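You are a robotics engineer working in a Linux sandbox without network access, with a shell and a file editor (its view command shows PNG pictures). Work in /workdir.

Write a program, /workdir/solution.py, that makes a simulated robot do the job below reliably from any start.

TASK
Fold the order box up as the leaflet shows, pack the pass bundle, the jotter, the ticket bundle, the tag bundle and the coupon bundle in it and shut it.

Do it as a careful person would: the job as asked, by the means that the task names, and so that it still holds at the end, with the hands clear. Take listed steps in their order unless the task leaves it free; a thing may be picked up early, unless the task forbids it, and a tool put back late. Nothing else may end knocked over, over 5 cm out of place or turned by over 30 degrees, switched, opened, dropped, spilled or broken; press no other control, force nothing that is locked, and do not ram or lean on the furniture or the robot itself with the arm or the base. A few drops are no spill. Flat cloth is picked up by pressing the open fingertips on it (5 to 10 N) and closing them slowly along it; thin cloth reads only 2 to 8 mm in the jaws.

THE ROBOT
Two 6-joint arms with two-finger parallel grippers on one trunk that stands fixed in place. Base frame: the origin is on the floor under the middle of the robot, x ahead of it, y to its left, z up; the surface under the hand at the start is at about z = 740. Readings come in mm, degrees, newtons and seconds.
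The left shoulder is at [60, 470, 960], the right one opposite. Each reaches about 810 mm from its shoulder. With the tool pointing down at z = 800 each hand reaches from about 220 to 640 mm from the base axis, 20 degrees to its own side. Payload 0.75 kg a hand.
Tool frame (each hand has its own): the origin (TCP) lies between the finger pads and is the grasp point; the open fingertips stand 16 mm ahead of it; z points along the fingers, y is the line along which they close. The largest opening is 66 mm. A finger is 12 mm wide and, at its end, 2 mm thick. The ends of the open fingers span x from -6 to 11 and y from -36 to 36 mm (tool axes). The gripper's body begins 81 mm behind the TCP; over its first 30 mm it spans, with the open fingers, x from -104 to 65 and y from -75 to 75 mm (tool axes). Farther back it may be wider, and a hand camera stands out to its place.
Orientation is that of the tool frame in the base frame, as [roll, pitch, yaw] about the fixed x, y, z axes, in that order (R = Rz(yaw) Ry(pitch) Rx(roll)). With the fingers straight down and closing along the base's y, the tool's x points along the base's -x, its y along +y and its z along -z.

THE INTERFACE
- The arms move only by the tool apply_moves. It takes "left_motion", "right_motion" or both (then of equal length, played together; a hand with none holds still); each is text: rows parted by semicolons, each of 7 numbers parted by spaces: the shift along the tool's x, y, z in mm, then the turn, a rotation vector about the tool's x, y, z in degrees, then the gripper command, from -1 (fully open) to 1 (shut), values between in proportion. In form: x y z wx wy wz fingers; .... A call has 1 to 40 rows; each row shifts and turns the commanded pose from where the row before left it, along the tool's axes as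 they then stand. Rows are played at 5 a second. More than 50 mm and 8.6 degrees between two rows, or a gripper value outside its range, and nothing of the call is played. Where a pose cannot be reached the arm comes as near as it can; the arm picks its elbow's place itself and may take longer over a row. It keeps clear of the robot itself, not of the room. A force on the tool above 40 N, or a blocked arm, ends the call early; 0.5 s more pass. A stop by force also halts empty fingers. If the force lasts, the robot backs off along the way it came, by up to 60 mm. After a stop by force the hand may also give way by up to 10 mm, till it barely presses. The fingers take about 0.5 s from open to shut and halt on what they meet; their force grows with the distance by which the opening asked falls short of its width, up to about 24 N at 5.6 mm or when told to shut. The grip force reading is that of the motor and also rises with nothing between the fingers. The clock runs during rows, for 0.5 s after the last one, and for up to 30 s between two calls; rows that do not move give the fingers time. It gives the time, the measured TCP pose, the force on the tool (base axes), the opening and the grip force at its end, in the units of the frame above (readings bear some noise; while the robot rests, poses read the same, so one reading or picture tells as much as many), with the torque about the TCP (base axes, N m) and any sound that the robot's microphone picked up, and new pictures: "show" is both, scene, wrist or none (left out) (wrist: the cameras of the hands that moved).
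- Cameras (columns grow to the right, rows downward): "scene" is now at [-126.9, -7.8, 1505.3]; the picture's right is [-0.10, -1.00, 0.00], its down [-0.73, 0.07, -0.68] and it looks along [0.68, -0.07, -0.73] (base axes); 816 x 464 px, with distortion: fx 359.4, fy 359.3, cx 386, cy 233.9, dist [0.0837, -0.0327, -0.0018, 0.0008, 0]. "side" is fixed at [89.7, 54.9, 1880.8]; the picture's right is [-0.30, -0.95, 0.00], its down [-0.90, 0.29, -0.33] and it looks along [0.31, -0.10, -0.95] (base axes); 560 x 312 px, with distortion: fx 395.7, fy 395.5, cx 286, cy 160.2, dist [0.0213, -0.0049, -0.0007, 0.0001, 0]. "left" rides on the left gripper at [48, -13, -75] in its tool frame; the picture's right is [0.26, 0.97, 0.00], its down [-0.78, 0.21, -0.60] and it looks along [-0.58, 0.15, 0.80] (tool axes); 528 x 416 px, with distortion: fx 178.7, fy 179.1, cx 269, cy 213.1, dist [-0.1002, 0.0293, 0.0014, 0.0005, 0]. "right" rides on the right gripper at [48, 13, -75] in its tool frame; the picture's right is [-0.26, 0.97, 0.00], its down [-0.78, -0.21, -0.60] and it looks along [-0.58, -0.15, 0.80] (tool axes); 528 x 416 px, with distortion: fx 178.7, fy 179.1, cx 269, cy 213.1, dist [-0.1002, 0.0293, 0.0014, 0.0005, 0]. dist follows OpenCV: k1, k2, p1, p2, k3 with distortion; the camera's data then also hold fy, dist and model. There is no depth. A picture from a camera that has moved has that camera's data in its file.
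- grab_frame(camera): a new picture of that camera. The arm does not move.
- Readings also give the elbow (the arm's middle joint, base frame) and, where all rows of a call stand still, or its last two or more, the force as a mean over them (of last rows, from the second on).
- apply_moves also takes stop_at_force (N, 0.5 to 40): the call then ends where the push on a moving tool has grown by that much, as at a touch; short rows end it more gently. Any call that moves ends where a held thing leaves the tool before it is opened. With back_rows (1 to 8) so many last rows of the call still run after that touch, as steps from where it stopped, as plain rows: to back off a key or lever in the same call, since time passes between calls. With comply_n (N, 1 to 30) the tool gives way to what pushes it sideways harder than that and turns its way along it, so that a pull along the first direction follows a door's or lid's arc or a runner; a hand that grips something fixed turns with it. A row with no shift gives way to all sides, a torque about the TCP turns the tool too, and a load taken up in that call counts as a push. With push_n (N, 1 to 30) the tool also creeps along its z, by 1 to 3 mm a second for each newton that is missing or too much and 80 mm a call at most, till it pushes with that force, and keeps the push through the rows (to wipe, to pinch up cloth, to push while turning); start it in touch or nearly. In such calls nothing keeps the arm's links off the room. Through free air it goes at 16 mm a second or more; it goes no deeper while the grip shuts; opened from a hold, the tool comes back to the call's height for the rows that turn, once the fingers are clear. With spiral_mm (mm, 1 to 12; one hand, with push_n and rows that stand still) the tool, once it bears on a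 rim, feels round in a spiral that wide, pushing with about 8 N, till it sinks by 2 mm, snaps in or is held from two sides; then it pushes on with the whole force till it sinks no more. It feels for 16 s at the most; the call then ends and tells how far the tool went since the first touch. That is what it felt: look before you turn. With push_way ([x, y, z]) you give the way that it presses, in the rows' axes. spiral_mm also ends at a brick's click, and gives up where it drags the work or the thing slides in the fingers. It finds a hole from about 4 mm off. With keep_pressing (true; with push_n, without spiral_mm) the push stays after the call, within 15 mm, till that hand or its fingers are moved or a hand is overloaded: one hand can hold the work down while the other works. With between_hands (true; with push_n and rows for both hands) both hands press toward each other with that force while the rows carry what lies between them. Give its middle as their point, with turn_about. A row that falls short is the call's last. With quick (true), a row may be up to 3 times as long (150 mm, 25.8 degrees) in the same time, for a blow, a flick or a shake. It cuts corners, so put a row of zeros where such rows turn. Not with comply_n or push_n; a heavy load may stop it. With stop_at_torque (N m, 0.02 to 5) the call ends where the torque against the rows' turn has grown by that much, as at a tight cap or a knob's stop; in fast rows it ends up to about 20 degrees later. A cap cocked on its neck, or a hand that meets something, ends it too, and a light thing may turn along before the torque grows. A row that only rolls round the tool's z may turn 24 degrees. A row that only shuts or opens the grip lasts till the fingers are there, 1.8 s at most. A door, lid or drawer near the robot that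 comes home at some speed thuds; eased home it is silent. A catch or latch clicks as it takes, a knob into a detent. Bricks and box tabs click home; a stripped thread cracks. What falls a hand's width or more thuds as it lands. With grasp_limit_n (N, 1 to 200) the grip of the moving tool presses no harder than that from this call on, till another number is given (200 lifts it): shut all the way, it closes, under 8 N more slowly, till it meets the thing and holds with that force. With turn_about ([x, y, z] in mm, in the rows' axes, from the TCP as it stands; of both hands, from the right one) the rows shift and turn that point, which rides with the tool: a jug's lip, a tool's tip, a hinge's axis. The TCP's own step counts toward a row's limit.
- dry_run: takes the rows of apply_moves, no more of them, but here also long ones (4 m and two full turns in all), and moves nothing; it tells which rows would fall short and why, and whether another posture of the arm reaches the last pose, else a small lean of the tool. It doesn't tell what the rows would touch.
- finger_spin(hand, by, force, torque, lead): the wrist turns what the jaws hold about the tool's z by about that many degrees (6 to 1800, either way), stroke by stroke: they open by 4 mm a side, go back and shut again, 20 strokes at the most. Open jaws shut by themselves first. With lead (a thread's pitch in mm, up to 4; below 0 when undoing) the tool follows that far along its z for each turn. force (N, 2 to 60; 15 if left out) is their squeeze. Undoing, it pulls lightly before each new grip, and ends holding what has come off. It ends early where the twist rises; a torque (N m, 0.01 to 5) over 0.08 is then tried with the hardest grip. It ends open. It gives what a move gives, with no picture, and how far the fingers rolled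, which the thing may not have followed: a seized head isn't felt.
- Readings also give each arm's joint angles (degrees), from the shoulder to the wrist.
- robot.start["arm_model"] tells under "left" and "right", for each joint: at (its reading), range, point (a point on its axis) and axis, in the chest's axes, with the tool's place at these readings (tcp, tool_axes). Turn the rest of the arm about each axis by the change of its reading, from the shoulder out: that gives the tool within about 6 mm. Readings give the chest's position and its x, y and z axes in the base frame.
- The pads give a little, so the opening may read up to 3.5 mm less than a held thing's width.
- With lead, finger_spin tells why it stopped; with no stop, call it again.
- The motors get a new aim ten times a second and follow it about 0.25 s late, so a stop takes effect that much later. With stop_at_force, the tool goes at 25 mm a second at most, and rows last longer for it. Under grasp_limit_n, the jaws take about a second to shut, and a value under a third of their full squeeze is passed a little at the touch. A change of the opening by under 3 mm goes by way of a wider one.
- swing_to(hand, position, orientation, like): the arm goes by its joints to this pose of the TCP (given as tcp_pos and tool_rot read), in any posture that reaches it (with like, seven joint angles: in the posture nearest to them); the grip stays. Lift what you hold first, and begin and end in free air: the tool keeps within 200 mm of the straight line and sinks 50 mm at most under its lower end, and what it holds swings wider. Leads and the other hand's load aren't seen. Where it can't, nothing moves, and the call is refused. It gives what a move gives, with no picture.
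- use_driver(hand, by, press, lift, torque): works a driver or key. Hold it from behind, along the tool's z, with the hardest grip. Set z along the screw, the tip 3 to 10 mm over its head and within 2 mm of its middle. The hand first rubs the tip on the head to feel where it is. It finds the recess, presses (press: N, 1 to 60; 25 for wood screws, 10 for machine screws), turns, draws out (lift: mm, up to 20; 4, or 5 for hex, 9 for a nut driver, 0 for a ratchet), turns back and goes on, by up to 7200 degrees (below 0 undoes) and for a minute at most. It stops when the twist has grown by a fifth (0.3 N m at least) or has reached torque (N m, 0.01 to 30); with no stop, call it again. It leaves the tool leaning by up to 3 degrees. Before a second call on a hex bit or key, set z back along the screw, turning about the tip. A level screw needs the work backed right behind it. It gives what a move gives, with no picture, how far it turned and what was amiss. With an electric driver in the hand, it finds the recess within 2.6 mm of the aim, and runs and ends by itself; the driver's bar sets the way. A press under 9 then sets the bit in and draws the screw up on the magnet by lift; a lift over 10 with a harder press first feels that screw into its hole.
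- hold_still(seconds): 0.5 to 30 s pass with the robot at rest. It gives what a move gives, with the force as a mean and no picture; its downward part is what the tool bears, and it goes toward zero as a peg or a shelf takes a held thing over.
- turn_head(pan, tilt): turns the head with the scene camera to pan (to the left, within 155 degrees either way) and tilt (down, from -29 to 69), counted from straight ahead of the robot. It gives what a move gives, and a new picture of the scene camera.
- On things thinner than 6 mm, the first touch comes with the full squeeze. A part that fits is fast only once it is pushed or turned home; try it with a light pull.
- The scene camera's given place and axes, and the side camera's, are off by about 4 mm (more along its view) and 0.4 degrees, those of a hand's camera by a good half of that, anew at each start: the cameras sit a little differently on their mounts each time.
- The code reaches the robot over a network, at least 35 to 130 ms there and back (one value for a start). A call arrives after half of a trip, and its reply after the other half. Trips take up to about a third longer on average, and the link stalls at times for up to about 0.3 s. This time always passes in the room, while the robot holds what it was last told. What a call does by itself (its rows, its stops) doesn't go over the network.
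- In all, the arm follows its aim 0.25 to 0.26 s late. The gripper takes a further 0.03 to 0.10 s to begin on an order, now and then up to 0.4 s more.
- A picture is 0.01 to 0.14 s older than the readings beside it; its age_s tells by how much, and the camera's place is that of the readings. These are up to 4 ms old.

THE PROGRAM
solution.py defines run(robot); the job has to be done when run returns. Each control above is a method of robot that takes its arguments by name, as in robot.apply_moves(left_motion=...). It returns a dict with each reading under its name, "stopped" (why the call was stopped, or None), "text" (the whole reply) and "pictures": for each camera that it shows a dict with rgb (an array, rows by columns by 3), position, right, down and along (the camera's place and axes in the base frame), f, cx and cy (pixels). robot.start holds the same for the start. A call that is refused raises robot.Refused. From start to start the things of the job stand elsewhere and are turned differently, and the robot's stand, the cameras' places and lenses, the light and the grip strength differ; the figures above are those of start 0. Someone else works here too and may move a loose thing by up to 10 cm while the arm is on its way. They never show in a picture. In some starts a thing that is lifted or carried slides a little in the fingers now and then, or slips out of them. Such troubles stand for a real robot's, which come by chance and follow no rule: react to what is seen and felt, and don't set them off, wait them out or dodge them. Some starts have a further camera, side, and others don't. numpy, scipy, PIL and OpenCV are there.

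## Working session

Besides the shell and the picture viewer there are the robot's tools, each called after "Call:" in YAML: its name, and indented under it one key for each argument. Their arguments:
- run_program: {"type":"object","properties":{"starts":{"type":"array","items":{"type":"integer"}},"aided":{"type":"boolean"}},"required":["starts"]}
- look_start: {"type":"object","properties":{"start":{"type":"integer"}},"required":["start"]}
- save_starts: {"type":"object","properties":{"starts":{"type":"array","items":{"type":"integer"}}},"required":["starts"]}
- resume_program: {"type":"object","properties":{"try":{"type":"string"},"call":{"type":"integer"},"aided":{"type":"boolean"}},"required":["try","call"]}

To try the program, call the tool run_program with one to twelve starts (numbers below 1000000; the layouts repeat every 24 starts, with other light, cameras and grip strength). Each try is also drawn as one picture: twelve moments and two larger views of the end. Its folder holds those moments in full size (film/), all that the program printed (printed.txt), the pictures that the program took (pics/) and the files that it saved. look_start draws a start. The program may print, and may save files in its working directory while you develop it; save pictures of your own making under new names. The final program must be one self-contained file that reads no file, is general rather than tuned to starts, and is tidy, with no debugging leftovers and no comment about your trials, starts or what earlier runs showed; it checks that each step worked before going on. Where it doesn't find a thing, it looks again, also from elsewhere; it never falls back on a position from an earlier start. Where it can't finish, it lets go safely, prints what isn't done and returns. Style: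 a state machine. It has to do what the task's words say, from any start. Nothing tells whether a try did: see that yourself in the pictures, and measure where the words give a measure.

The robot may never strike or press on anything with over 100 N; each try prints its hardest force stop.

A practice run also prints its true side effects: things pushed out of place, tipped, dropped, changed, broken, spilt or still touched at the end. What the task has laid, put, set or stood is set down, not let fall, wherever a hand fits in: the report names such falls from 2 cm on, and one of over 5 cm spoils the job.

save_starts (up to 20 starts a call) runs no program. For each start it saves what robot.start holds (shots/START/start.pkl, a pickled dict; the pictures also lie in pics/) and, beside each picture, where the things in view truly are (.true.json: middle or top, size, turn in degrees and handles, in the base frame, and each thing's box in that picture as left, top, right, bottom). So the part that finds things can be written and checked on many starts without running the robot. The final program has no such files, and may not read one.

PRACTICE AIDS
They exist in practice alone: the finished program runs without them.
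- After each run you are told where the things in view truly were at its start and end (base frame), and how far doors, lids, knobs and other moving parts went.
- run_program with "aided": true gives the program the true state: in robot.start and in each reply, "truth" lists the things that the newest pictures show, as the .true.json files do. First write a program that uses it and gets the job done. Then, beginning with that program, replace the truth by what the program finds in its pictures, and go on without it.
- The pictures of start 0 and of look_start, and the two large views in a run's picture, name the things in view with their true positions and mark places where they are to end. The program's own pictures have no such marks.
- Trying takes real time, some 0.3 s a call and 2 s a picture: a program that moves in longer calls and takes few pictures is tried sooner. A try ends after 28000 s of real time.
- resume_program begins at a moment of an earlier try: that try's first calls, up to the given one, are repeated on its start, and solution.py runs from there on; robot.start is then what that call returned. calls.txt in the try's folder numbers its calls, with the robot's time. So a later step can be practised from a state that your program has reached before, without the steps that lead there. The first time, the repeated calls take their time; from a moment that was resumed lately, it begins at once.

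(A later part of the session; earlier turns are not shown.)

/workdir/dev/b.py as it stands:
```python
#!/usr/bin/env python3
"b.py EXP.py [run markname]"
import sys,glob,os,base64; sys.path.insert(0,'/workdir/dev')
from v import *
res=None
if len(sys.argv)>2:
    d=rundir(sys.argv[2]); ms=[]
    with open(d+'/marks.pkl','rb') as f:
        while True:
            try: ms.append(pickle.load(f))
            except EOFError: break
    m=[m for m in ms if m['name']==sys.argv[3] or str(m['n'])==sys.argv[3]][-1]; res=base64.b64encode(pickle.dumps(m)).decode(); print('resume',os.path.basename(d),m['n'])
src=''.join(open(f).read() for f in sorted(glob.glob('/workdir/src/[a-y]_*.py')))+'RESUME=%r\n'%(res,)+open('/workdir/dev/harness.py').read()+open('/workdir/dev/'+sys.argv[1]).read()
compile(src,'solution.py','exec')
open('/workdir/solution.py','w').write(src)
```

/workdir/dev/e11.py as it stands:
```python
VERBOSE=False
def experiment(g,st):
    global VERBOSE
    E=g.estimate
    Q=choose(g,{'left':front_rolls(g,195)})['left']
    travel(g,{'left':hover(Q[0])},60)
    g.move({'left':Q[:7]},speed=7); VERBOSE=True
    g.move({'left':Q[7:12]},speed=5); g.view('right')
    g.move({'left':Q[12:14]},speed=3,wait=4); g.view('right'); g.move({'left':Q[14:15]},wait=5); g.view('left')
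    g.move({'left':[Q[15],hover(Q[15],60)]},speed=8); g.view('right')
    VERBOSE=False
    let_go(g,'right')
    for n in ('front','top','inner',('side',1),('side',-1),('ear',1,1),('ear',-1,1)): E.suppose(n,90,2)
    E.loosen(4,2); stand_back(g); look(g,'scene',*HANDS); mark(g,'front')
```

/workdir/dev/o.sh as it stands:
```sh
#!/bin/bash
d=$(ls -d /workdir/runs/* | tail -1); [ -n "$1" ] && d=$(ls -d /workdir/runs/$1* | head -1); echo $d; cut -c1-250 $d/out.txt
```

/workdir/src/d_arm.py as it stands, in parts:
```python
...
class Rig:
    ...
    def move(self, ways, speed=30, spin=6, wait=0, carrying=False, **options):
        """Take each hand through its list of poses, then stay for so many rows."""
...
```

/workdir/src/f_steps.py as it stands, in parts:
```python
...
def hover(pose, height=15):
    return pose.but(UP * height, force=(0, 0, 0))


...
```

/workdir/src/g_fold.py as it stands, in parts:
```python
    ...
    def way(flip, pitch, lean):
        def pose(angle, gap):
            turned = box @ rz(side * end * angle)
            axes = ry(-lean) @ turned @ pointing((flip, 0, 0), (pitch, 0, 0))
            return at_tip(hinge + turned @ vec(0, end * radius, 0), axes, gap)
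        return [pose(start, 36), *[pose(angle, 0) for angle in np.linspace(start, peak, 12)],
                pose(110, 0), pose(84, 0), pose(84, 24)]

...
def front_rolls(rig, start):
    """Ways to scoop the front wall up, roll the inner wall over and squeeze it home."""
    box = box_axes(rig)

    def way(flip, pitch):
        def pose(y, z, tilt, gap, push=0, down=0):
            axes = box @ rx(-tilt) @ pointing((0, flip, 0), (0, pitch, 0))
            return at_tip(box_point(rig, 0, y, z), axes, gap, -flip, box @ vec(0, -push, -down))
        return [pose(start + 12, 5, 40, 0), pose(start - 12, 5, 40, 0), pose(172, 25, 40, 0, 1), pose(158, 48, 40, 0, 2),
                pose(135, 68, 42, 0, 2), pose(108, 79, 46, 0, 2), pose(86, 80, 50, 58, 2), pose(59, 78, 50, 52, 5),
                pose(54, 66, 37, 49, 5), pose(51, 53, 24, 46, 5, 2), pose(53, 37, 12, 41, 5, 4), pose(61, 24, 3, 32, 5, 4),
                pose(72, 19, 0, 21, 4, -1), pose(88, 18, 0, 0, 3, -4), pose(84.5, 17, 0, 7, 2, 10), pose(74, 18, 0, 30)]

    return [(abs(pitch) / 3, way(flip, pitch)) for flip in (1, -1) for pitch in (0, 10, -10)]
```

```bash
cd /workdir; dev/o.sh | sed "s/'[a-z]* back ear': [0-9.]*,\? \?//g" | cut -c1-300
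```

```text
/workdir/runs/034_start2
  choose {'left': 20}
169 t342 l tip [ 0.9 73.3 30.4] err [ 0.7 -3.3  7.2] 1.6 F [-5.7 14.6 13.2] gap 32.5 3.1  
   TRUTH 170 ['right'] ([400.0, 8.0, 741.0], 1.0, 0) {'inner wall': 86.0, 'wall top': 51.5, 'front wall': 89.9, 'far front ear': 92.0, 'near front ear': 92.0, 'near side': 85.4}
171 t344 l tip [ 1.2 83.9 27.4] err [ 0.9 -3.9  9.4] 1.4 F [ 3.6 -2.4  0. ] gap 8.4 19.1  
   TRUTH 172 ['right'] ([400.0, 7.0, 741.0], 0.0, 0) {'wall top': 61.4, 'inner wall': 118.1, 'front wall': 90.4, 'far front ear': 90.0, 'near front ear': 90.0, 'near side': 88.0}
173 t347 l tip [ 1.5 84.  27.4] err [ 1.2 -3.8 10.5] 1.5 F [-1.3  3.  22.3] gap 8.4 18.7  
   TRUTH 174 ['left'] ([400.0, 7.0, 741.0], 0.0, 0) {'wall top': 61.7, 'inner wall': 117.9, 'front wall': 90.4, 'far front ear': 90.0, 'near front ear': 90.0, 'near side': 88.0}
175 t350 l tip [-0.8 90.6 75.8] err [-0.8  1.5 -2.2] 0.5 F [-0.5  0.4 -3.1] gap 29.6 0.2  
   TRUTH 176 ['right'] ([400.0, 7.0, 741.0], 0.0, 0) {'inner wall': 66.3, 'wall top': 36.8, 'front wall': 50.9, 'far front ear': 83.7, 'near front ear': 85.6, 'near side': 85.9}
   TRUTH 179 ['scene'] ([401.0, 8.0, 741.0], 1.0, 0) {'inner wall': 66.2, 'wall top': 36.8, 'near front ear': 85.6, 'front wall': 50.8, 'far front ear': 83.7}
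  look 0.85 690 [398.5   8.2   0.1] {'front': 54, 'top': 89, 'inner': 90, "('side', -1)": 86, "('ear', -1, 1)": 90, "('ear', -1, -1)": 78, "('side', 1)": 85, "('ear', 1, 1)": 90, "('ear', 1, -1)": 83}
== MARK front call 181 place [398.5   8.2   0.1] {'front': 54, 'top': 89, 'inner': 90, "('side', -1)": 86, "('ear', -1, 1)": 90, "('ear', -1, -1)": 78, "('side', 1)": 85, "('ear', 1, 1)": 90, "('ear', 1, -1)": 83}
```

```bash
cd /workdir; python3 - <<'E'
s=open('/workdir/src/g_fold.py').read()
a=s.index("                pose(54, 66, 37"); b=s.index("\n\n    return [(abs(pitch) / 3, way(flip, pitch)) for flip in (1, -1) for pitch in (0, 10, -10)]")
s=s[:a]+'''                pose(54, 66, 37, 49, 4), pose(51, 53, 24, 46, 3, 3), pose(53, 37, 12, 41, 3, 7), pose(61, 23, 3, 32, 2, 10),
                pose(71, 15, 0, 22, 2, 10), pose(88, 14, 0, 0, 1, 3), pose(88, 8, 0, 0, 1, 16), pose(74, 14, 0, 30)]'''+s[b:]
open('/workdir/src/g_fold.py','w').write(s)
s=open('/workdir/dev/e11.py').read()
s=s.replace("""g.move({'left':Q[14:15]},wait=5);""","""g.move({'left':Q[14:15]},wait=5,grasp_limit_n=8);""").replace("hover(Q[15],60)]},speed=8)","hover(Q[15],60)]},speed=8,grasp_limit_n=200)").replace("speed=3,wait=4","speed=3,wait=8")
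open('/workdir/dev/e11.py','w').write(s)
E
python3 dev/b.py e11.py 30 frontswept
```

```text
resume 030_start2 166
```

Call:
resume_program:
  try: "runs/030_start2"
  call: 166
  aided: true

```text
start 2: the program ran to its end; ended at 355 s after 15 calls; force stops 0; side effects: none; picture: runs/035_start2/film.png
truly, at the start (base frame, mm): order box middle [411.0, 80.0, 741.0], turned -172.0 degrees; pass bundle middle [373.0, 376.0, 748.0], turned -28.0 degrees; order box inside top [411.0, 78.0, 743.0], turned -172.0 degrees; jotter middle [561.0, 384.0, 748.0], turned 42.0 degrees; ticket bundle middle [626.0, -300.0, 748.0], turned -62.0 degrees; tag bundle middle [332.0, -444.0, 748.0], turned 96.0 degrees; coupon bundle middle [509.0, -386.0, 748.0], turned -136.0 degrees; order box right lid wing middle [332.0, -166.0, 741.0], turned to 0.0 degrees (shut 90.0, open 0.0); order box right front ear middle [274.0, 180.0, 741.0], turned to -0.0 degrees (shut 90.0, open 0.0); order box right back ear middle [306.0, -52.0, 741.0], turned to 0.0 degrees (shut 90.0, open 0.0); order box right side middle [289.0, 63.0, 741.0], turned to 0.0 degrees (shut 90.0, open 0.0); order box front wall middle [394.0, 196.0, 741.0], turned to -0.0 degrees (shut 90.0, open 0.0); order box lid middle [442.0, -147.0, 741.0], turned to 0.0 degrees (shut 90.0, open 0.0); order box wall top middle [390.0, 225.0, 741.0], turned to -0.0 degrees (shut 90.0, open 0.0); order box back wall middle [427.0, -36.0, 741.0], turned to -0.0 degrees (shut 90.0, open 0.0); order box inner wall middle [387.0, 253.0, 741.0], turned to -0.0 degrees (shut 90.0, open 0.0)
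truly, at the end (base frame, mm): order box middle [400.0, 7.0, 741.0], turned -180.0 degrees; pass bundle middle [373.0, 376.0, 748.0], turned -28.0 degrees; order box inside top [400.0, 6.0, 743.0], turned -180.0 degrees; jotter middle [561.0, 384.0, 748.0], turned 42.0 degrees; ticket bundle middle [626.0, -300.0, 748.0], turned -62.0 degrees; tag bundle middle [332.0, -444.0, 748.0], turned 96.0 degrees; coupon bundle middle [509.0, -386.0, 748.0], turned -136.0 degrees; order box wall top middle [399.0, 96.0, 793.0], turned to 75.3 degrees (shut 90.0, open 0.0); order box right back ear middle [332.0, -86.0, 768.0], turned to 81.4 degrees (shut 90.0, open 0.0); order box right front ear middle [332.0, 95.0, 768.0], turned to 89.6 degrees (shut 90.0, open 0.0); order box front wall middle [399.0, 99.0, 767.0], turned to 89.6 degrees (shut 90.0, open 0.0); order box inner wall middle [399.0, 92.0, 769.0], turned to 103.6 degrees (shut 90.0, open 0.0); order box back wall middle [401.0, -110.0, 742.0], turned to 0.1 degrees (shut 90.0, open 0.0); order box left back ear middle [469.0, -83.0, 768.0], turned to 84.2 degrees (shut 90.0, open 0.0); order box lid middle [402.0, -222.0, 742.0], turned to -0.1 degrees (shut 90.0, open 0.0); order box left front ear middle [467.0, 96.0, 768.0], turned to 89.6 degrees (shut 90.0, open 0.0)
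truly, parts that move: order box right lid wing turns from 90 (shut) to 0 (open) degrees: 0 at the start, 0 to 0 on the way, 0 at the end; order box right front ear turns from 90 (shut) to 0 (open) degrees: -0 at the start, -0 to 89.6 on the way, 89.6 at the end; order box right back ear turns from 90 (shut) to 0 (open) degrees: 0 at the start, 0 to 81.5 on the way, 81.4 at the end; order box right side turns from 90 (shut) to 0 (open) degrees: 0 at the start, 0 to 89.2 on the way, 88.6 at the end; order box front wall turns from 90 (shut) to 0 (open) degrees: -0 at the start, -0 to 90 on the way, 89.6 at the end; order box lid turns from 90 (shut) to 0 (open) degrees: 0 at the start, -0.1 to 0 on the way, -0.1 at the end; order box wall top turns from 90 (shut) to 0 (open) degrees: -0 at the start, -0 to 89.7 on the way, 75.3 at the end; order box back wall turns from 90 (shut) to 0 (open) degrees: -0 at the start, -0 to 0.2 on the way, 0.1 at the end
```

```bash
cd /workdir; dev/o.sh | sed "s/'[a-z]* back ear': [0-9.]*,\? \?//g" | cut -c1-300
```

```text
/workdir/runs/035_start2
  choose {'left': 20}
169 t342 l tip [-8.1 76.  16.8] err [-8.  -1.1 -5.4] 0.6 F [-2.5  3.   4.6] gap 32.1 0.9  
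   TRUTH 170 ['right'] ([400.0, 8.0, 741.0], 1.0, 0) {'inner wall': 60.6, 'front wall': 88.3, 'wall top': 89.7, 'near front ear': 89.5, 'far front ear': 89.5, 'near side': 89.2}
171 t345 l tip [-7.5 84.5 14.3] err [-7.4 -3.6  0.3] 0.8 F [ 1.2 -3.7  1.9] gap 8.4 18.9  
   TRUTH 172 ['right'] ([400.0, 7.0, 741.0], 0.0, 0) {'inner wall': 110.1, 'front wall': 90.0, 'wall top': 70.0, 'near front ear': 89.6, 'far front ear': 89.6, 'near side': 88.3}
173 t347 l tip [-7.1 84.4 13.8] err [-7.1 -3.6  5.8] 0.7 F [-6.   4.8 25.9] gap 8.4 19.0  
   TRUTH 174 ['left'] ([400.0, 7.0, 741.0], 0.0, 0) {'inner wall': 105.5, 'front wall': 90.0, 'wall top': 74.8, 'near front ear': 89.6, 'far front ear': 89.6, 'near side': 88.6}
175 t350 l tip [ 0.6 92.3 71.3] err [ 0.5  3.2 -2.7] 0.5 F [-0.5 -0.1 -4.3] gap 29.6 0.0  
   TRUTH 176 ['right'] ([400.0, 7.0, 741.0], 0.0, 0) {'wall top': 75.3, 'inner wall': 103.6, 'front wall': 89.6, 'far front ear': 89.6, 'near front ear': 89.6, 'near side': 88.6}
   TRUTH 179 ['scene'] ([400.0, 7.0, 741.0], 0.0, 0) {'wall top': 75.3, 'near front ear': 89.6, 'front wall': 89.6, 'inner wall': 103.6, 'far front ear': 89.6}
  look 0.93 722 [397.5   3.9   0.1] {'front': 91, 'top': 90, 'inner': 90, "('side', -1)": 89, "('ear', -1, 1)": 87, "('ear', -1, -1)": 77, "('side', 1)": 90, "('ear', 1, 1)": 86, "('ear', 1, -1)": 84}
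== MARK front call 181 place [397.5   3.9   0.1] {'front': 91, 'top': 90, 'inner': 90, "('side', -1)": 89, "('ear', -1, 1)": 87, "('ear', -1, -1)": 77, "('side', 1)": 90, "('ear', 1, 1)": 86, "('ear', 1, -1)": 84}
```

```bash
cd /workdir && ls src dev && wc -l src/* && cat src/a_geom.py src/b_box.py
```

```text
dev:
b.py
base.py
e1.py
e10.py
e11.py
e12.py
e2.py
e3.py
e4.py
e5.py
e6.py
e7.py
e8.py
e9.py
fit1.py
fit2.pkl
fit2.py
fit3.py
fit4.py
fit5.py
fit6.py
fit7.py
harness.py
kin.py
m.py
mosaic.py
o.sh
old_e_steps.py
t1.py
t2.py
t3.py
t4.py
t5.py
t6.py
u.py
v.py
w.py

src:
a_geom.py
b_box.py
c_vision.py
d_arm.py
e_plan.py
f_steps.py
g_fold.py
  101 src/a_geom.py
  100 src/b_box.py
  265 src/c_vision.py
  176 src/d_arm.py
  114 src/e_plan.py
  158 src/f_steps.py
   84 src/g_fold.py
  998 total
import re

import cv2
import numpy as np
from scipy.ndimage import map_coordinates
from scipy.spatial.distance import cdist
from scipy.spatial.transform import Rotation

# ---------------------------------------------------------------- geometry
# Lengths are in mm, angles in degrees, forces in newtons.

HANDS = ("left", "right")
TABLE = 740.0
RAD = np.pi / 180


def vec(*values):
    return np.array(values, float)


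def unit(v):
    return v / (np.linalg.norm(v, axis=-1, keepdims=True) + 1e-12)


def turn(rotvec):
    """Rotation matrix of a rotation vector."""
    return cv2.Rodrigues(np.asarray(rotvec, float) * RAD)[0]


def rotvec(matrix):
    return Rotation.from_matrix(matrix).as_rotvec() / RAD


def rx(angle):
    return turn([angle, 0, 0])


def ry(angle):
    return turn([0, angle, 0])


def rz(angle):
    return turn([0, 0, angle])


def wrap(angle, period=360):
    return (angle + period / 2) % period - period / 2


UP = vec(0, 0, 1)
DOWN = ry(180)

# -------------------------------------------------------------- kinematics

SHOULDER = {"left": vec(60, 470, 960), "right": vec(60, -470, 960)}
UPPER_ARM, FOREARM, HAND, ELBOW_OFFSET = 305.94, 300.0, 199.7, 11.31
FINGER_TIP = 16.0
WIDEST = 66.0


def chain(hand, q):
    """TCP, tool axes, and a point on each joint's axis with its direction."""
    shoulder = SHOULDER[hand]
    waist = rz(q[0])
    elbow = shoulder + waist @ ry(q[1] + ELBOW_OFFSET)[:, 2] * UPPER_ARM
    fore = waist @ ry(q[1] + q[2])
    wrist = elbow + fore[:, 2] * FOREARM
    rolled = fore @ rz(q[3])
    tool = rolled @ ry(q[4]) @ rz(q[5])
    points = np.array([shoulder, shoulder, elbow, wrist, wrist, wrist])
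    axes = np.array([UP, waist[:, 1], waist[:, 1], fore[:, 2], rolled[:, 1], tool[:, 2]])
    return wrist + tool[:, 2] * HAND, tool, points, axes


def joint_angles(hand, position, axes):
    """Inverse kinematics with the elbow up and the wrist not flipped."""
    d = position - axes[:, 2] * HAND - SHOULDER[hand]
    span = min(np.linalg.norm(d), UPPER_ARM + FOREARM - 0.2)
    waist = np.arctan2(d[1], d[0]) / RAD
    lean = np.arctan2(np.hypot(d[0], d[1]), d[2])
    lean -= np.arccos((UPPER_ARM**2 + span**2 - FOREARM**2) / (2 * UPPER_ARM * span))
    bend = np.pi - np.arccos((UPPER_ARM**2 + FOREARM**2 - span**2) / (2 * UPPER_ARM * FOREARM))
    m = (rz(waist) @ ry((lean + bend) / RAD)).T @ axes
    wrist = vec(np.arctan2(m[1, 2], m[0, 2]), np.arccos(np.clip(m[2, 2], -1, 1)),
                np.arctan2(m[2, 1], -m[2, 0])) / RAD
    return np.r_[waist, lean / RAD - ELBOW_OFFSET, bend / RAD + ELBOW_OFFSET, wrist]


def reach_margin(hand, position, axes):
    """How far (roughly in degrees) a pose lies inside the arm's limits."""
    q = joint_angles(hand, position, axes)
    span = np.linalg.norm(position - axes[:, 2] * HAND - SHOULDER[hand])
    return min((604 - span) / 3, 70 - q[1], q[1] + 104, 178 - q[2], 126 - q[4], q[4] - 5,
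               175 - abs(q[3]), 175 - abs(q[5]))


def read_pose(reply, hand):
    axes = Rotation.from_euler("xyz", reply[hand + "_tool_rot"], degrees=True).as_matrix()
    return np.array(reply[hand + "_tcp_pos"], float), axes


# ------------------------------------------------------------ the box model
# Box frame: the origin lies on the table under the middle of the base,
# X points to the far side wall, Y to the front wall, Z up.

CARD = 3.0
SIDE_X, WALL_Y, EAR_Y, WALL_HEIGHT = 96.5, 91.5, 88.0, 51.0
TOP_Y, INNER_Y, INNER_END = 142.5, 149.2, 198.4
LID_Y, WING_X, WING_END, FLAP_Y, FLAP_END = -142.6, 91.8, 135.2, -315.7, -359.0
NEAR, FAR = -1, 1
FRONT, BACK = 1, -1


class Panel:
    """A convex piece of the blank, hinged to its parent."""

    def __init__(self, parent, hinge, outward, outline):
        self.parent = parent
        self.hinge = vec(*hinge, 0)
        self.axis = np.cross(vec(*outward, 0), UP)
        self.corners = np.array(outline, float)
        self.sides = np.roll(self.corners, -1, 0) - self.corners
        normals = unit(self.sides[:, ::-1] * [1, -1])
        self.normals = normals * np.sign(normals[0] @ (self.corners[0] - self.corners.mean(0)))
        self.limits = (self.normals * self.corners).sum(1)
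        spans = [np.linspace(a, b, 2 + int((b - a) / 15)) for a, b in zip(self.corners.min(0), self.corners.max(0))]
        grid = np.stack(np.meshgrid(*spans, [0]), -1).reshape(-1, 3)
        self.grid = grid[self.contains(grid, 4)]

    def contains(self, points, margin=0.0):
        return (points[..., :2] @ self.normals.T < self.limits + margin).all(-1)


def make_panels():
    def both(*half):
        return list(half) + [(-x, y) for x, y in half[::-1]]

    panels = {
        "base": Panel(None, (0, 0), (0, 1), both((SIDE_X, -WALL_Y), (SIDE_X, WALL_Y))),
        "front": Panel("base", (0, WALL_Y), (0, 1), both((97.5, WALL_Y), (97.5, TOP_Y))),
        "top": Panel("front", (0, TOP_Y), (0, 1), both((93.5, TOP_Y), (93.5, INNER_Y))),
        "inner": Panel("top", (0, INNER_Y), (0, 1), both((93.6, INNER_Y), (91.1, INNER_END))),
        "back": Panel("base", (0, -WALL_Y), (0, -1), both((97.5, -WALL_Y), (97.5, LID_Y))),
        "lid": Panel("back", (0, LID_Y), (0, -1), both((WING_X, LID_Y), (WING_X, FLAP_Y))),
        "flap": Panel("lid", (0, FLAP_Y), (0, -1), both((87.2, FLAP_Y), (76.2, FLAP_END))),
    }
    side = [(SIDE_X, -EAR_Y), (147.6, -EAR_Y), (147.6, EAR_Y), (SIDE_X, EAR_Y)]
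    ear = [(99.6, EAR_Y), (145.7, EAR_Y), (145.7, 128.5), (135, 147.6), (99.6, 147.6)]
    wing = [(WING_X, -145), (113.8, -161.2), (127.3, -179.7), (WING_END, -197),
            (WING_END, -293.4), (WING_X, -309.7)]
    for s in (NEAR, FAR):
        panels["side", s] = Panel("base", (s * SIDE_X, 0), (s, 0), [(s * x, y) for x, y in side])
        panels["wing", s] = Panel("lid", (s * WING_X, 0), (s, 0), [(s * x, y) for x, y in wing])
        for e in (FRONT, BACK):
            panels["ear", s, e] = Panel(("side", s), (0, e * EAR_Y), (0, e),
                                        [(s * x, e * y) for x, y in ear])
    return panels


PANELS = make_panels()
NAMES = list(PANELS)


def panel_frames(place, angles):
    """For each panel the axes and origin that carry its flat drawing into the room."""
    frames = {"base": (rz(place[2]), vec(place[0], place[1], TABLE + CARD / 2))}
    for name, angle in zip(NAMES[1:], angles):
        panel = PANELS[name]
        axes, origin = frames[panel.parent]
        folded = axes @ turn(panel.axis * angle)
        frames[name] = folded, origin + (axes - folded) @ panel.hinge
    return frames


def make_rim():
    """Points along all panels' edges: panel number, place and outward normal."""
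    rim = []
    for number, panel in enumerate(PANELS.values()):
        for corner, side, normal in zip(panel.corners, panel.sides, panel.normals):
            length = np.linalg.norm(side)
            for along in np.linspace(3, length - 3, int(length / 6) if length > 12 else 0):
                rim.append([number, *(corner + side * along / length), 0, *normal, 0])
    rim = np.array(rim)
    return rim[:, 0].astype(int), rim[:, 1:4], rim[:, 4:]


RIM_PANEL, RIM_POINT, RIM_NORMAL = make_rim()


def card_depth(frames, eye, rays):
    """Distance along each ray to the nearest panel (inf where it meets none)."""
    depth = np.full(len(rays), np.inf)
    for name, (axes, origin) in frames.items():
        start, way = (eye - origin) @ axes, rays @ axes
        for face in (-CARD / 2, CARD / 2):
            distance = (face - start[2]) / (way[:, 2] + 1e-9)
            hit = (distance > 0) & PANELS[name].contains(start + distance[:, None] * way)
            depth = np.where(hit, np.minimum(depth, distance), depth)
    return depth
```

```bash
cd /workdir && cat src/c_vision.py
```

```text
# ------------------------------------------------------------------ seeing

class View:
    """One picture with its camera's data and the arms' readings."""

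    def __init__(self, camera, picture, reply):
        self.camera = camera
        self.rgb = np.asarray(picture["rgb"])
        self.position = np.array(picture["position"], float)
        self.axes = np.array([picture["right"], picture["down"], picture["along"]], float).T
        self.focal = vec(picture["f"], picture.get("fy", picture["f"]))
        self.centre = vec(picture["cx"], picture["cy"])
        self.dist = picture.get("dist", [0] * 5)
        self.tools = {hand: read_pose(reply, hand) for hand in HANDS}
        self.joints = {hand: joint_angles(hand, *self.tools[hand]) for hand in HANDS}
        self.gaps = {hand: reply[hand + "_finger_gap"] for hand in HANDS}
        smooth = cv2.GaussianBlur(self.rgb.astype(np.float32), (0, 0), 0.7)
        self.light = smooth.mean(2)
        self.warmth = (smooth[..., 0] - smooth[..., 2]) / (3 * self.light + 30)

    def project(self, pose, points):
        local = (points - pose[0]) @ pose[1]
        depth = np.maximum(local[..., 2], 1)
        x, y = local[..., 0] / depth, local[..., 1] / depth
        k1, k2, p1, p2, k3 = self.dist
        r2 = np.minimum(x * x + y * y, 5)
        scale = 1 + r2 * (k1 + r2 * (k2 + r2 * k3))
        u = x * scale + 2 * p1 * x * y + p2 * (r2 + 2 * x * x)
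        v = y * scale + 2 * p2 * x * y + p1 * (r2 + 2 * y * y)
        return np.stack([u, v], -1) * self.focal + self.centre

    def shows(self, pose, points, border=4):
        pixels = self.project(pose, points)
        size = vec(*self.light.shape[::-1])
        ahead = unit(points - pose[0]) @ pose[1][:, 2] > 0.45
        return ahead & (pixels > border).all(-1) & (pixels < size - 1 - border).all(-1)


def sample(image, pixels):
    return map_coordinates(image, [pixels[..., 1], pixels[..., 0]], order=1, mode="nearest")


def hand_spheres(gap):
    """The gripper as spheres (x, y, z, radius) in its tool frame."""
    spheres = [(0, y, -93, 24) for y in (-60, -30, 0, 30, 60)]
    spheres += [(0, 0, z, 38) for z in (-120, -155, -190)]
    spheres += [(-50, 0, -120, 24), (-84, 0, -116, 30)]
    for s in (-1, 1):
        for z in (13, 7, 0, -8, -17, -27, -38, -50, -65):
            taper = min(16 - z, 70) / 74
            spheres.append((3, s * (gap / 2 + 1 + 8 * taper), z, 5.5 + 15 * taper))
    return np.array(spheres, float)


PLACE, ANGLES = slice(0, 3), slice(3, 17)
ARM = {"left": slice(17, 26), "right": slice(26, 35)}
MOUNT = {"left": slice(35, 41), "right": slice(41, 47), "scene": slice(47, 53), "side": slice(53, 59)}
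JITTER = vec(0.15, 0.15, 0.15, 0.06, 0.06, 0.06)
EDGE_NOISE, EDGE_BIAS = 0.8, 0.5


def slot(name):
    return 2 + NAMES.index(name)


class Estimate:
    """Box place, crease angles and the errors of arms and cameras, with their covariance.

    It is kept up to date by fitting the model's outline to the card's outline in pictures.
    """

    def __init__(self):
        self.x = np.zeros(59)
        spread = np.zeros(59)
        spread[PLACE] = 10, 10, 3
        spread[ANGLES] = 0.05
        for hand in HANDS:
            spread[ARM[hand]] = 1.2, 0.6, 0.6, 2.5, 2.5, 2.5, 1.5, 1.5, 1.2
            spread[MOUNT[hand]] = 1.5, 1.5, 2.5, 0.2, 0.2, 0.2
        for camera in ("scene", "side"):
            spread[MOUNT[camera]] = 3, 3, 6, 0.35, 0.35, 0.35
        self.cov = np.diag(spread**2)

    def angle(self, name):
        return self.x[slot(name)]

    def suppose(self, name, angle, spread):
        """Take a crease to be at this angle, give or take the spread."""
        i = slot(name)
        self.x[i] = angle
        self.cov[i, :] = self.cov[:, i] = 0
        self.cov[i, i] = spread**2

    def loosen(self, shift, yaw):
        """Allow for the box having slid and turned."""
        self.cov[PLACE, PLACE] += np.diag([shift**2, shift**2, yaw**2])

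    def frames(self, x=None):
        x = self.x if x is None else x
        return panel_frames(x[PLACE], x[ANGLES])

    def arm(self, hand, joints, x=None):
        """Where the tool and the joints truly are at these joint readings."""
        error = (self.x if x is None else x)[ARM[hand]]
        position, axes, points, _ = chain(hand, joints + error[:6])
        return position + error[6:], axes, points + error[6:]

    def reading(self, hand, position, axes):
        """The joint readings at which the tool truly has this pose."""
        error = self.x[ARM[hand]]
        return joint_angles(hand, position - error[6:], axes) - error[:6]

    def camera(self, view, x=None, jitter=np.zeros(6)):
        x = self.x if x is None else x
        position, axes = view.position, view.axes
        if view.camera in HANDS:
            read_position, read_axes = view.tools[view.camera]
            true_position, true_axes, _ = self.arm(view.camera, view.joints[view.camera], x)
            change = true_axes @ read_axes.T
            position, axes = true_position + change @ (position - read_position), change @ axes
        error = x[MOUNT[view.camera]] + jitter
        return position + axes @ error[:3], axes @ turn(error[3:])

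    def robot_hides(self, view, eye, points, margin):
        """Which points lie behind (or in line with) a part of the robot."""
        spheres = []
        for hand in HANDS:
            position, axes, joints = self.arm(hand, view.joints[hand])
            local = hand_spheres(view.gaps[hand])
            if hand == view.camera:
                local = local[local[:, 2] > -70]
            else:
                local = np.vstack([local, (50, 0, -80, 30)])
                local[:, 3] += margin
                for a, b in (joints[1:3], joints[2:4]):
                    spheres += [(*(a + (b - a) * t), 42 + margin) for t in np.linspace(0, 1, 8)]
            spheres += list(np.c_[position + local[:, :3] @ axes.T, local[:, 3] + 1])
        spheres = np.array(spheres)
        centres = spheres[:, :3] - eye
        along = unit(points - eye) @ centres.T
        miss = (centres**2).sum(1) - along**2
        return ((along > 0) & (miss < spheres[:, 3]**2)).any(1)

    def outline(self, view, x, jitter, reach):
        """The model's edge points that this view should show against something other than card."""
        frames = self.frames(x)
        pose = self.camera(view, x, jitter)
        axes = np.array([frames[name][0] for name in NAMES])[RIM_PANEL]
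        origins = np.array([frames[name][1] for name in NAMES])[RIM_PANEL]
        carry = lambda v: np.einsum("nij,nj->ni", axes, v)
        normals, faces = carry(RIM_NORMAL), axes[:, :, 2]
        sight = unit(pose[0] - origins - carry(RIM_POINT))
        facing, edge_on = (faces * sight).sum(1), (normals * sight).sum(1)
        local = RIM_POINT - np.outer(np.sign(facing * edge_on), UP) * CARD / 2
        points = origins + carry(local)
        tangents = np.cross(faces, normals)
        outward = unit(np.cross(tangents, sight))
        outward *= np.sign((outward * normals).sum(1))[:, None]
        keep = view.shows(pose, points)
        scale = np.linalg.norm(points - pose[0], axis=1)[:, None] / view.focal[0]
        for step in (1.5, 2 + reach / 2):
            rays = unit(points + outward * (0.7 + scale * step) - pose[0])
            keep &= np.isinf(card_depth(frames, pose[0], rays))
        keep &= ~self.robot_hides(view, pose[0], points, 4 + reach / 2)
        keep &= (points[:, 0] - 180) * (pose[0][2] - 833) > (180 - pose[0][0]) * (833 - points[:, 2])
        pixels = view.project(pose, points)
        across = unit(view.project(pose, points + tangents) - pixels)[:, ::-1] * [1, -1]
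        across *= np.sign((across * (view.project(pose, points + outward) - pixels)).sum(1))[:, None]
        return RIM_PANEL[keep], local[keep], pixels[keep], across[keep]

    @staticmethod
    def edge_offsets(view, pixels, across, reach):
        """How far out along each normal the card ends, and whether an edge was found there."""
        steps = np.arange(-reach - 1, reach + 1.01, 0.5)
        profile = sample(view.warmth, pixels[:, None] + steps[:, None] * across[:, None])
        drop = profile[:, :-4] - profile[:, 4:]
        steps = steps[2:-2]
        best = (drop * (1 - 0.4 * (steps / reach)**2)).argmax(1)
        peak = drop[np.arange(len(best)), best]
        weight = np.maximum(drop - 0.6 * peak[:, None], 0) * (abs(steps - steps[best, None]) <= 2)
        offsets = (weight * steps).sum(1) / (weight.sum(1) + 1e-9) + EDGE_BIAS
        return offsets, (peak > 0.03) & (best > 0) & (best < len(steps) - 1)

    def fit(self, views, reaches=(8, 5, 3, 3)):
        """Fit the estimate to the views; gives the share of the outline that then matches."""
        size = len(self.x)
        total = size + 6 * len(views)
        prior = np.zeros((total, total))
        prior[:size, :size] = np.linalg.inv(self.cov)
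        prior[size:, size:] = np.diag(np.tile(JITTER, len(views))**-2.0)
        mean = np.r_[self.x, np.zeros(total - size)]
        state = mean.copy()
        for reach in reaches:
            terms = [self.linearise(view, state, size + 6 * k, reach) for k, view in enumerate(views)]
            slopes, offsets, found = (np.concatenate(part) for part in zip(*terms))
            step = np.zeros(total)
            for width in (reach, reach / 2, reach / 4, max(reach / 6, 0.6)):
                misses = offsets - slopes @ step
                weights = found / (1 + (misses / width)**2)**2 / EDGE_NOISE**2
                information = prior + slopes.T @ (slopes * weights[:, None])
                step = np.linalg.solve(information, slopes.T @ (weights * offsets) + prior @ (mean - state))
            state += step
            self.x = state[:size].copy()
        self.cov = np.linalg.inv(information)[:size, :size]
        self.misses = misses, found
        return np.mean(found & (abs(misses) < 1.5)) if len(found) else 0.0

    def linearise(self, view, state, first, reach):
        """Edge offsets in one view and their slopes by the state."""
        size, own = len(self.x), slice(first, first + 6)
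        panel, local, pixels, across = self.outline(view, state[:size], state[own], reach)

        def placed(s):
            frames = self.frames(s)
            axes = np.array([frames[name][0] for name in NAMES])[panel]
            return np.array([frames[name][1] for name in NAMES])[panel] + np.einsum("nij,nj->ni", axes, local)

        points, pose = placed(state), self.camera(view, state, state[own])
        parts = [PLACE, ANGLES, MOUNT[view.camera], own, ARM.get(view.camera, slice(0, 0))]
        slopes = np.zeros((len(panel), len(state)))
        for i in np.r_[tuple(parts)]:
            nudged = state.copy()
            nudged[i] += 0.01
            if i < ANGLES.stop:
                moved = view.project(pose, placed(nudged))
            else:
                moved = view.project(self.camera(view, nudged, nudged[own]), points)
            slopes[:, i] = ((moved - pixels) * across).sum(1) / 0.01
        return (slopes, *self.edge_offsets(view, pixels, across, reach))


def top_view(estimate, view, height, xs, ys):
    """The picture redrawn on a level plane (rows along x), and where the plane is seen."""
    points = np.stack([*np.meshgrid(xs, ys, indexing="ij"), np.full((len(xs), len(ys)), height)], -1)
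    pose = estimate.camera(view)
    pixels = view.project(pose, points).astype(np.float32)
    seen = view.shows(pose, points, 1)
    seen &= ~estimate.robot_hides(view, pose[0], points.reshape(-1, 3), 8).reshape(seen.shape)
    seen &= (points[..., 0] - 180) * (pose[0][2] - 833) > (180 - pose[0][0]) * (833 - height)
    return cv2.remap(view.rgb, pixels[..., 0], pixels[..., 1], cv2.INTER_LINEAR).astype(np.float32), seen


def find_blank(estimate, view):
    """Place (x, y, yaw) of the flat blank in a wide view, and how well it matches (0 to 1)."""
    cell = 5.0
    xs, ys = np.arange(-200, 1100, cell), np.arange(-750, 750, cell)
    rgb, seen = top_view(estimate, view, TABLE + CARD, xs, ys)
    warmth = (rgb[..., 0] - rgb[..., 2]) / (rgb.sum(2) + 30)
    middle = seen & (abs(xs - 430) < 200)[:, None] & (abs(ys) < 450)
    table, card = np.percentile(warmth[middle], (25, 88))
    vote = (np.clip((warmth - table) / (card - table), 0, 1) * 2 - 1) * seen
    grid = np.stack(np.meshgrid(*[np.arange(-80, 81) * cell] * 2, indexing="ij"), -1)
    best = (-1, None)
    for yaw in range(-180, 180, 4):
        flat = grid @ rz(yaw)[:2, :2]
        inside = np.any([panel.contains(flat, 1.5) for panel in PANELS.values()], 0).astype(np.uint8)
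        shape = 2.0 * inside - cv2.dilate(inside, np.ones((9, 9), np.uint8))
        scores = cv2.matchTemplate(vote.astype(np.float32), shape.astype(np.float32), cv2.TM_CCORR)
        i, j = np.unravel_index(scores.argmax(), scores.shape)
        score = scores[i, j] / abs(shape).sum()
        if score > best[0]:
            best = score, vec(xs[i + 80], ys[j + 80], yaw)
    return best[1], best[0]
```

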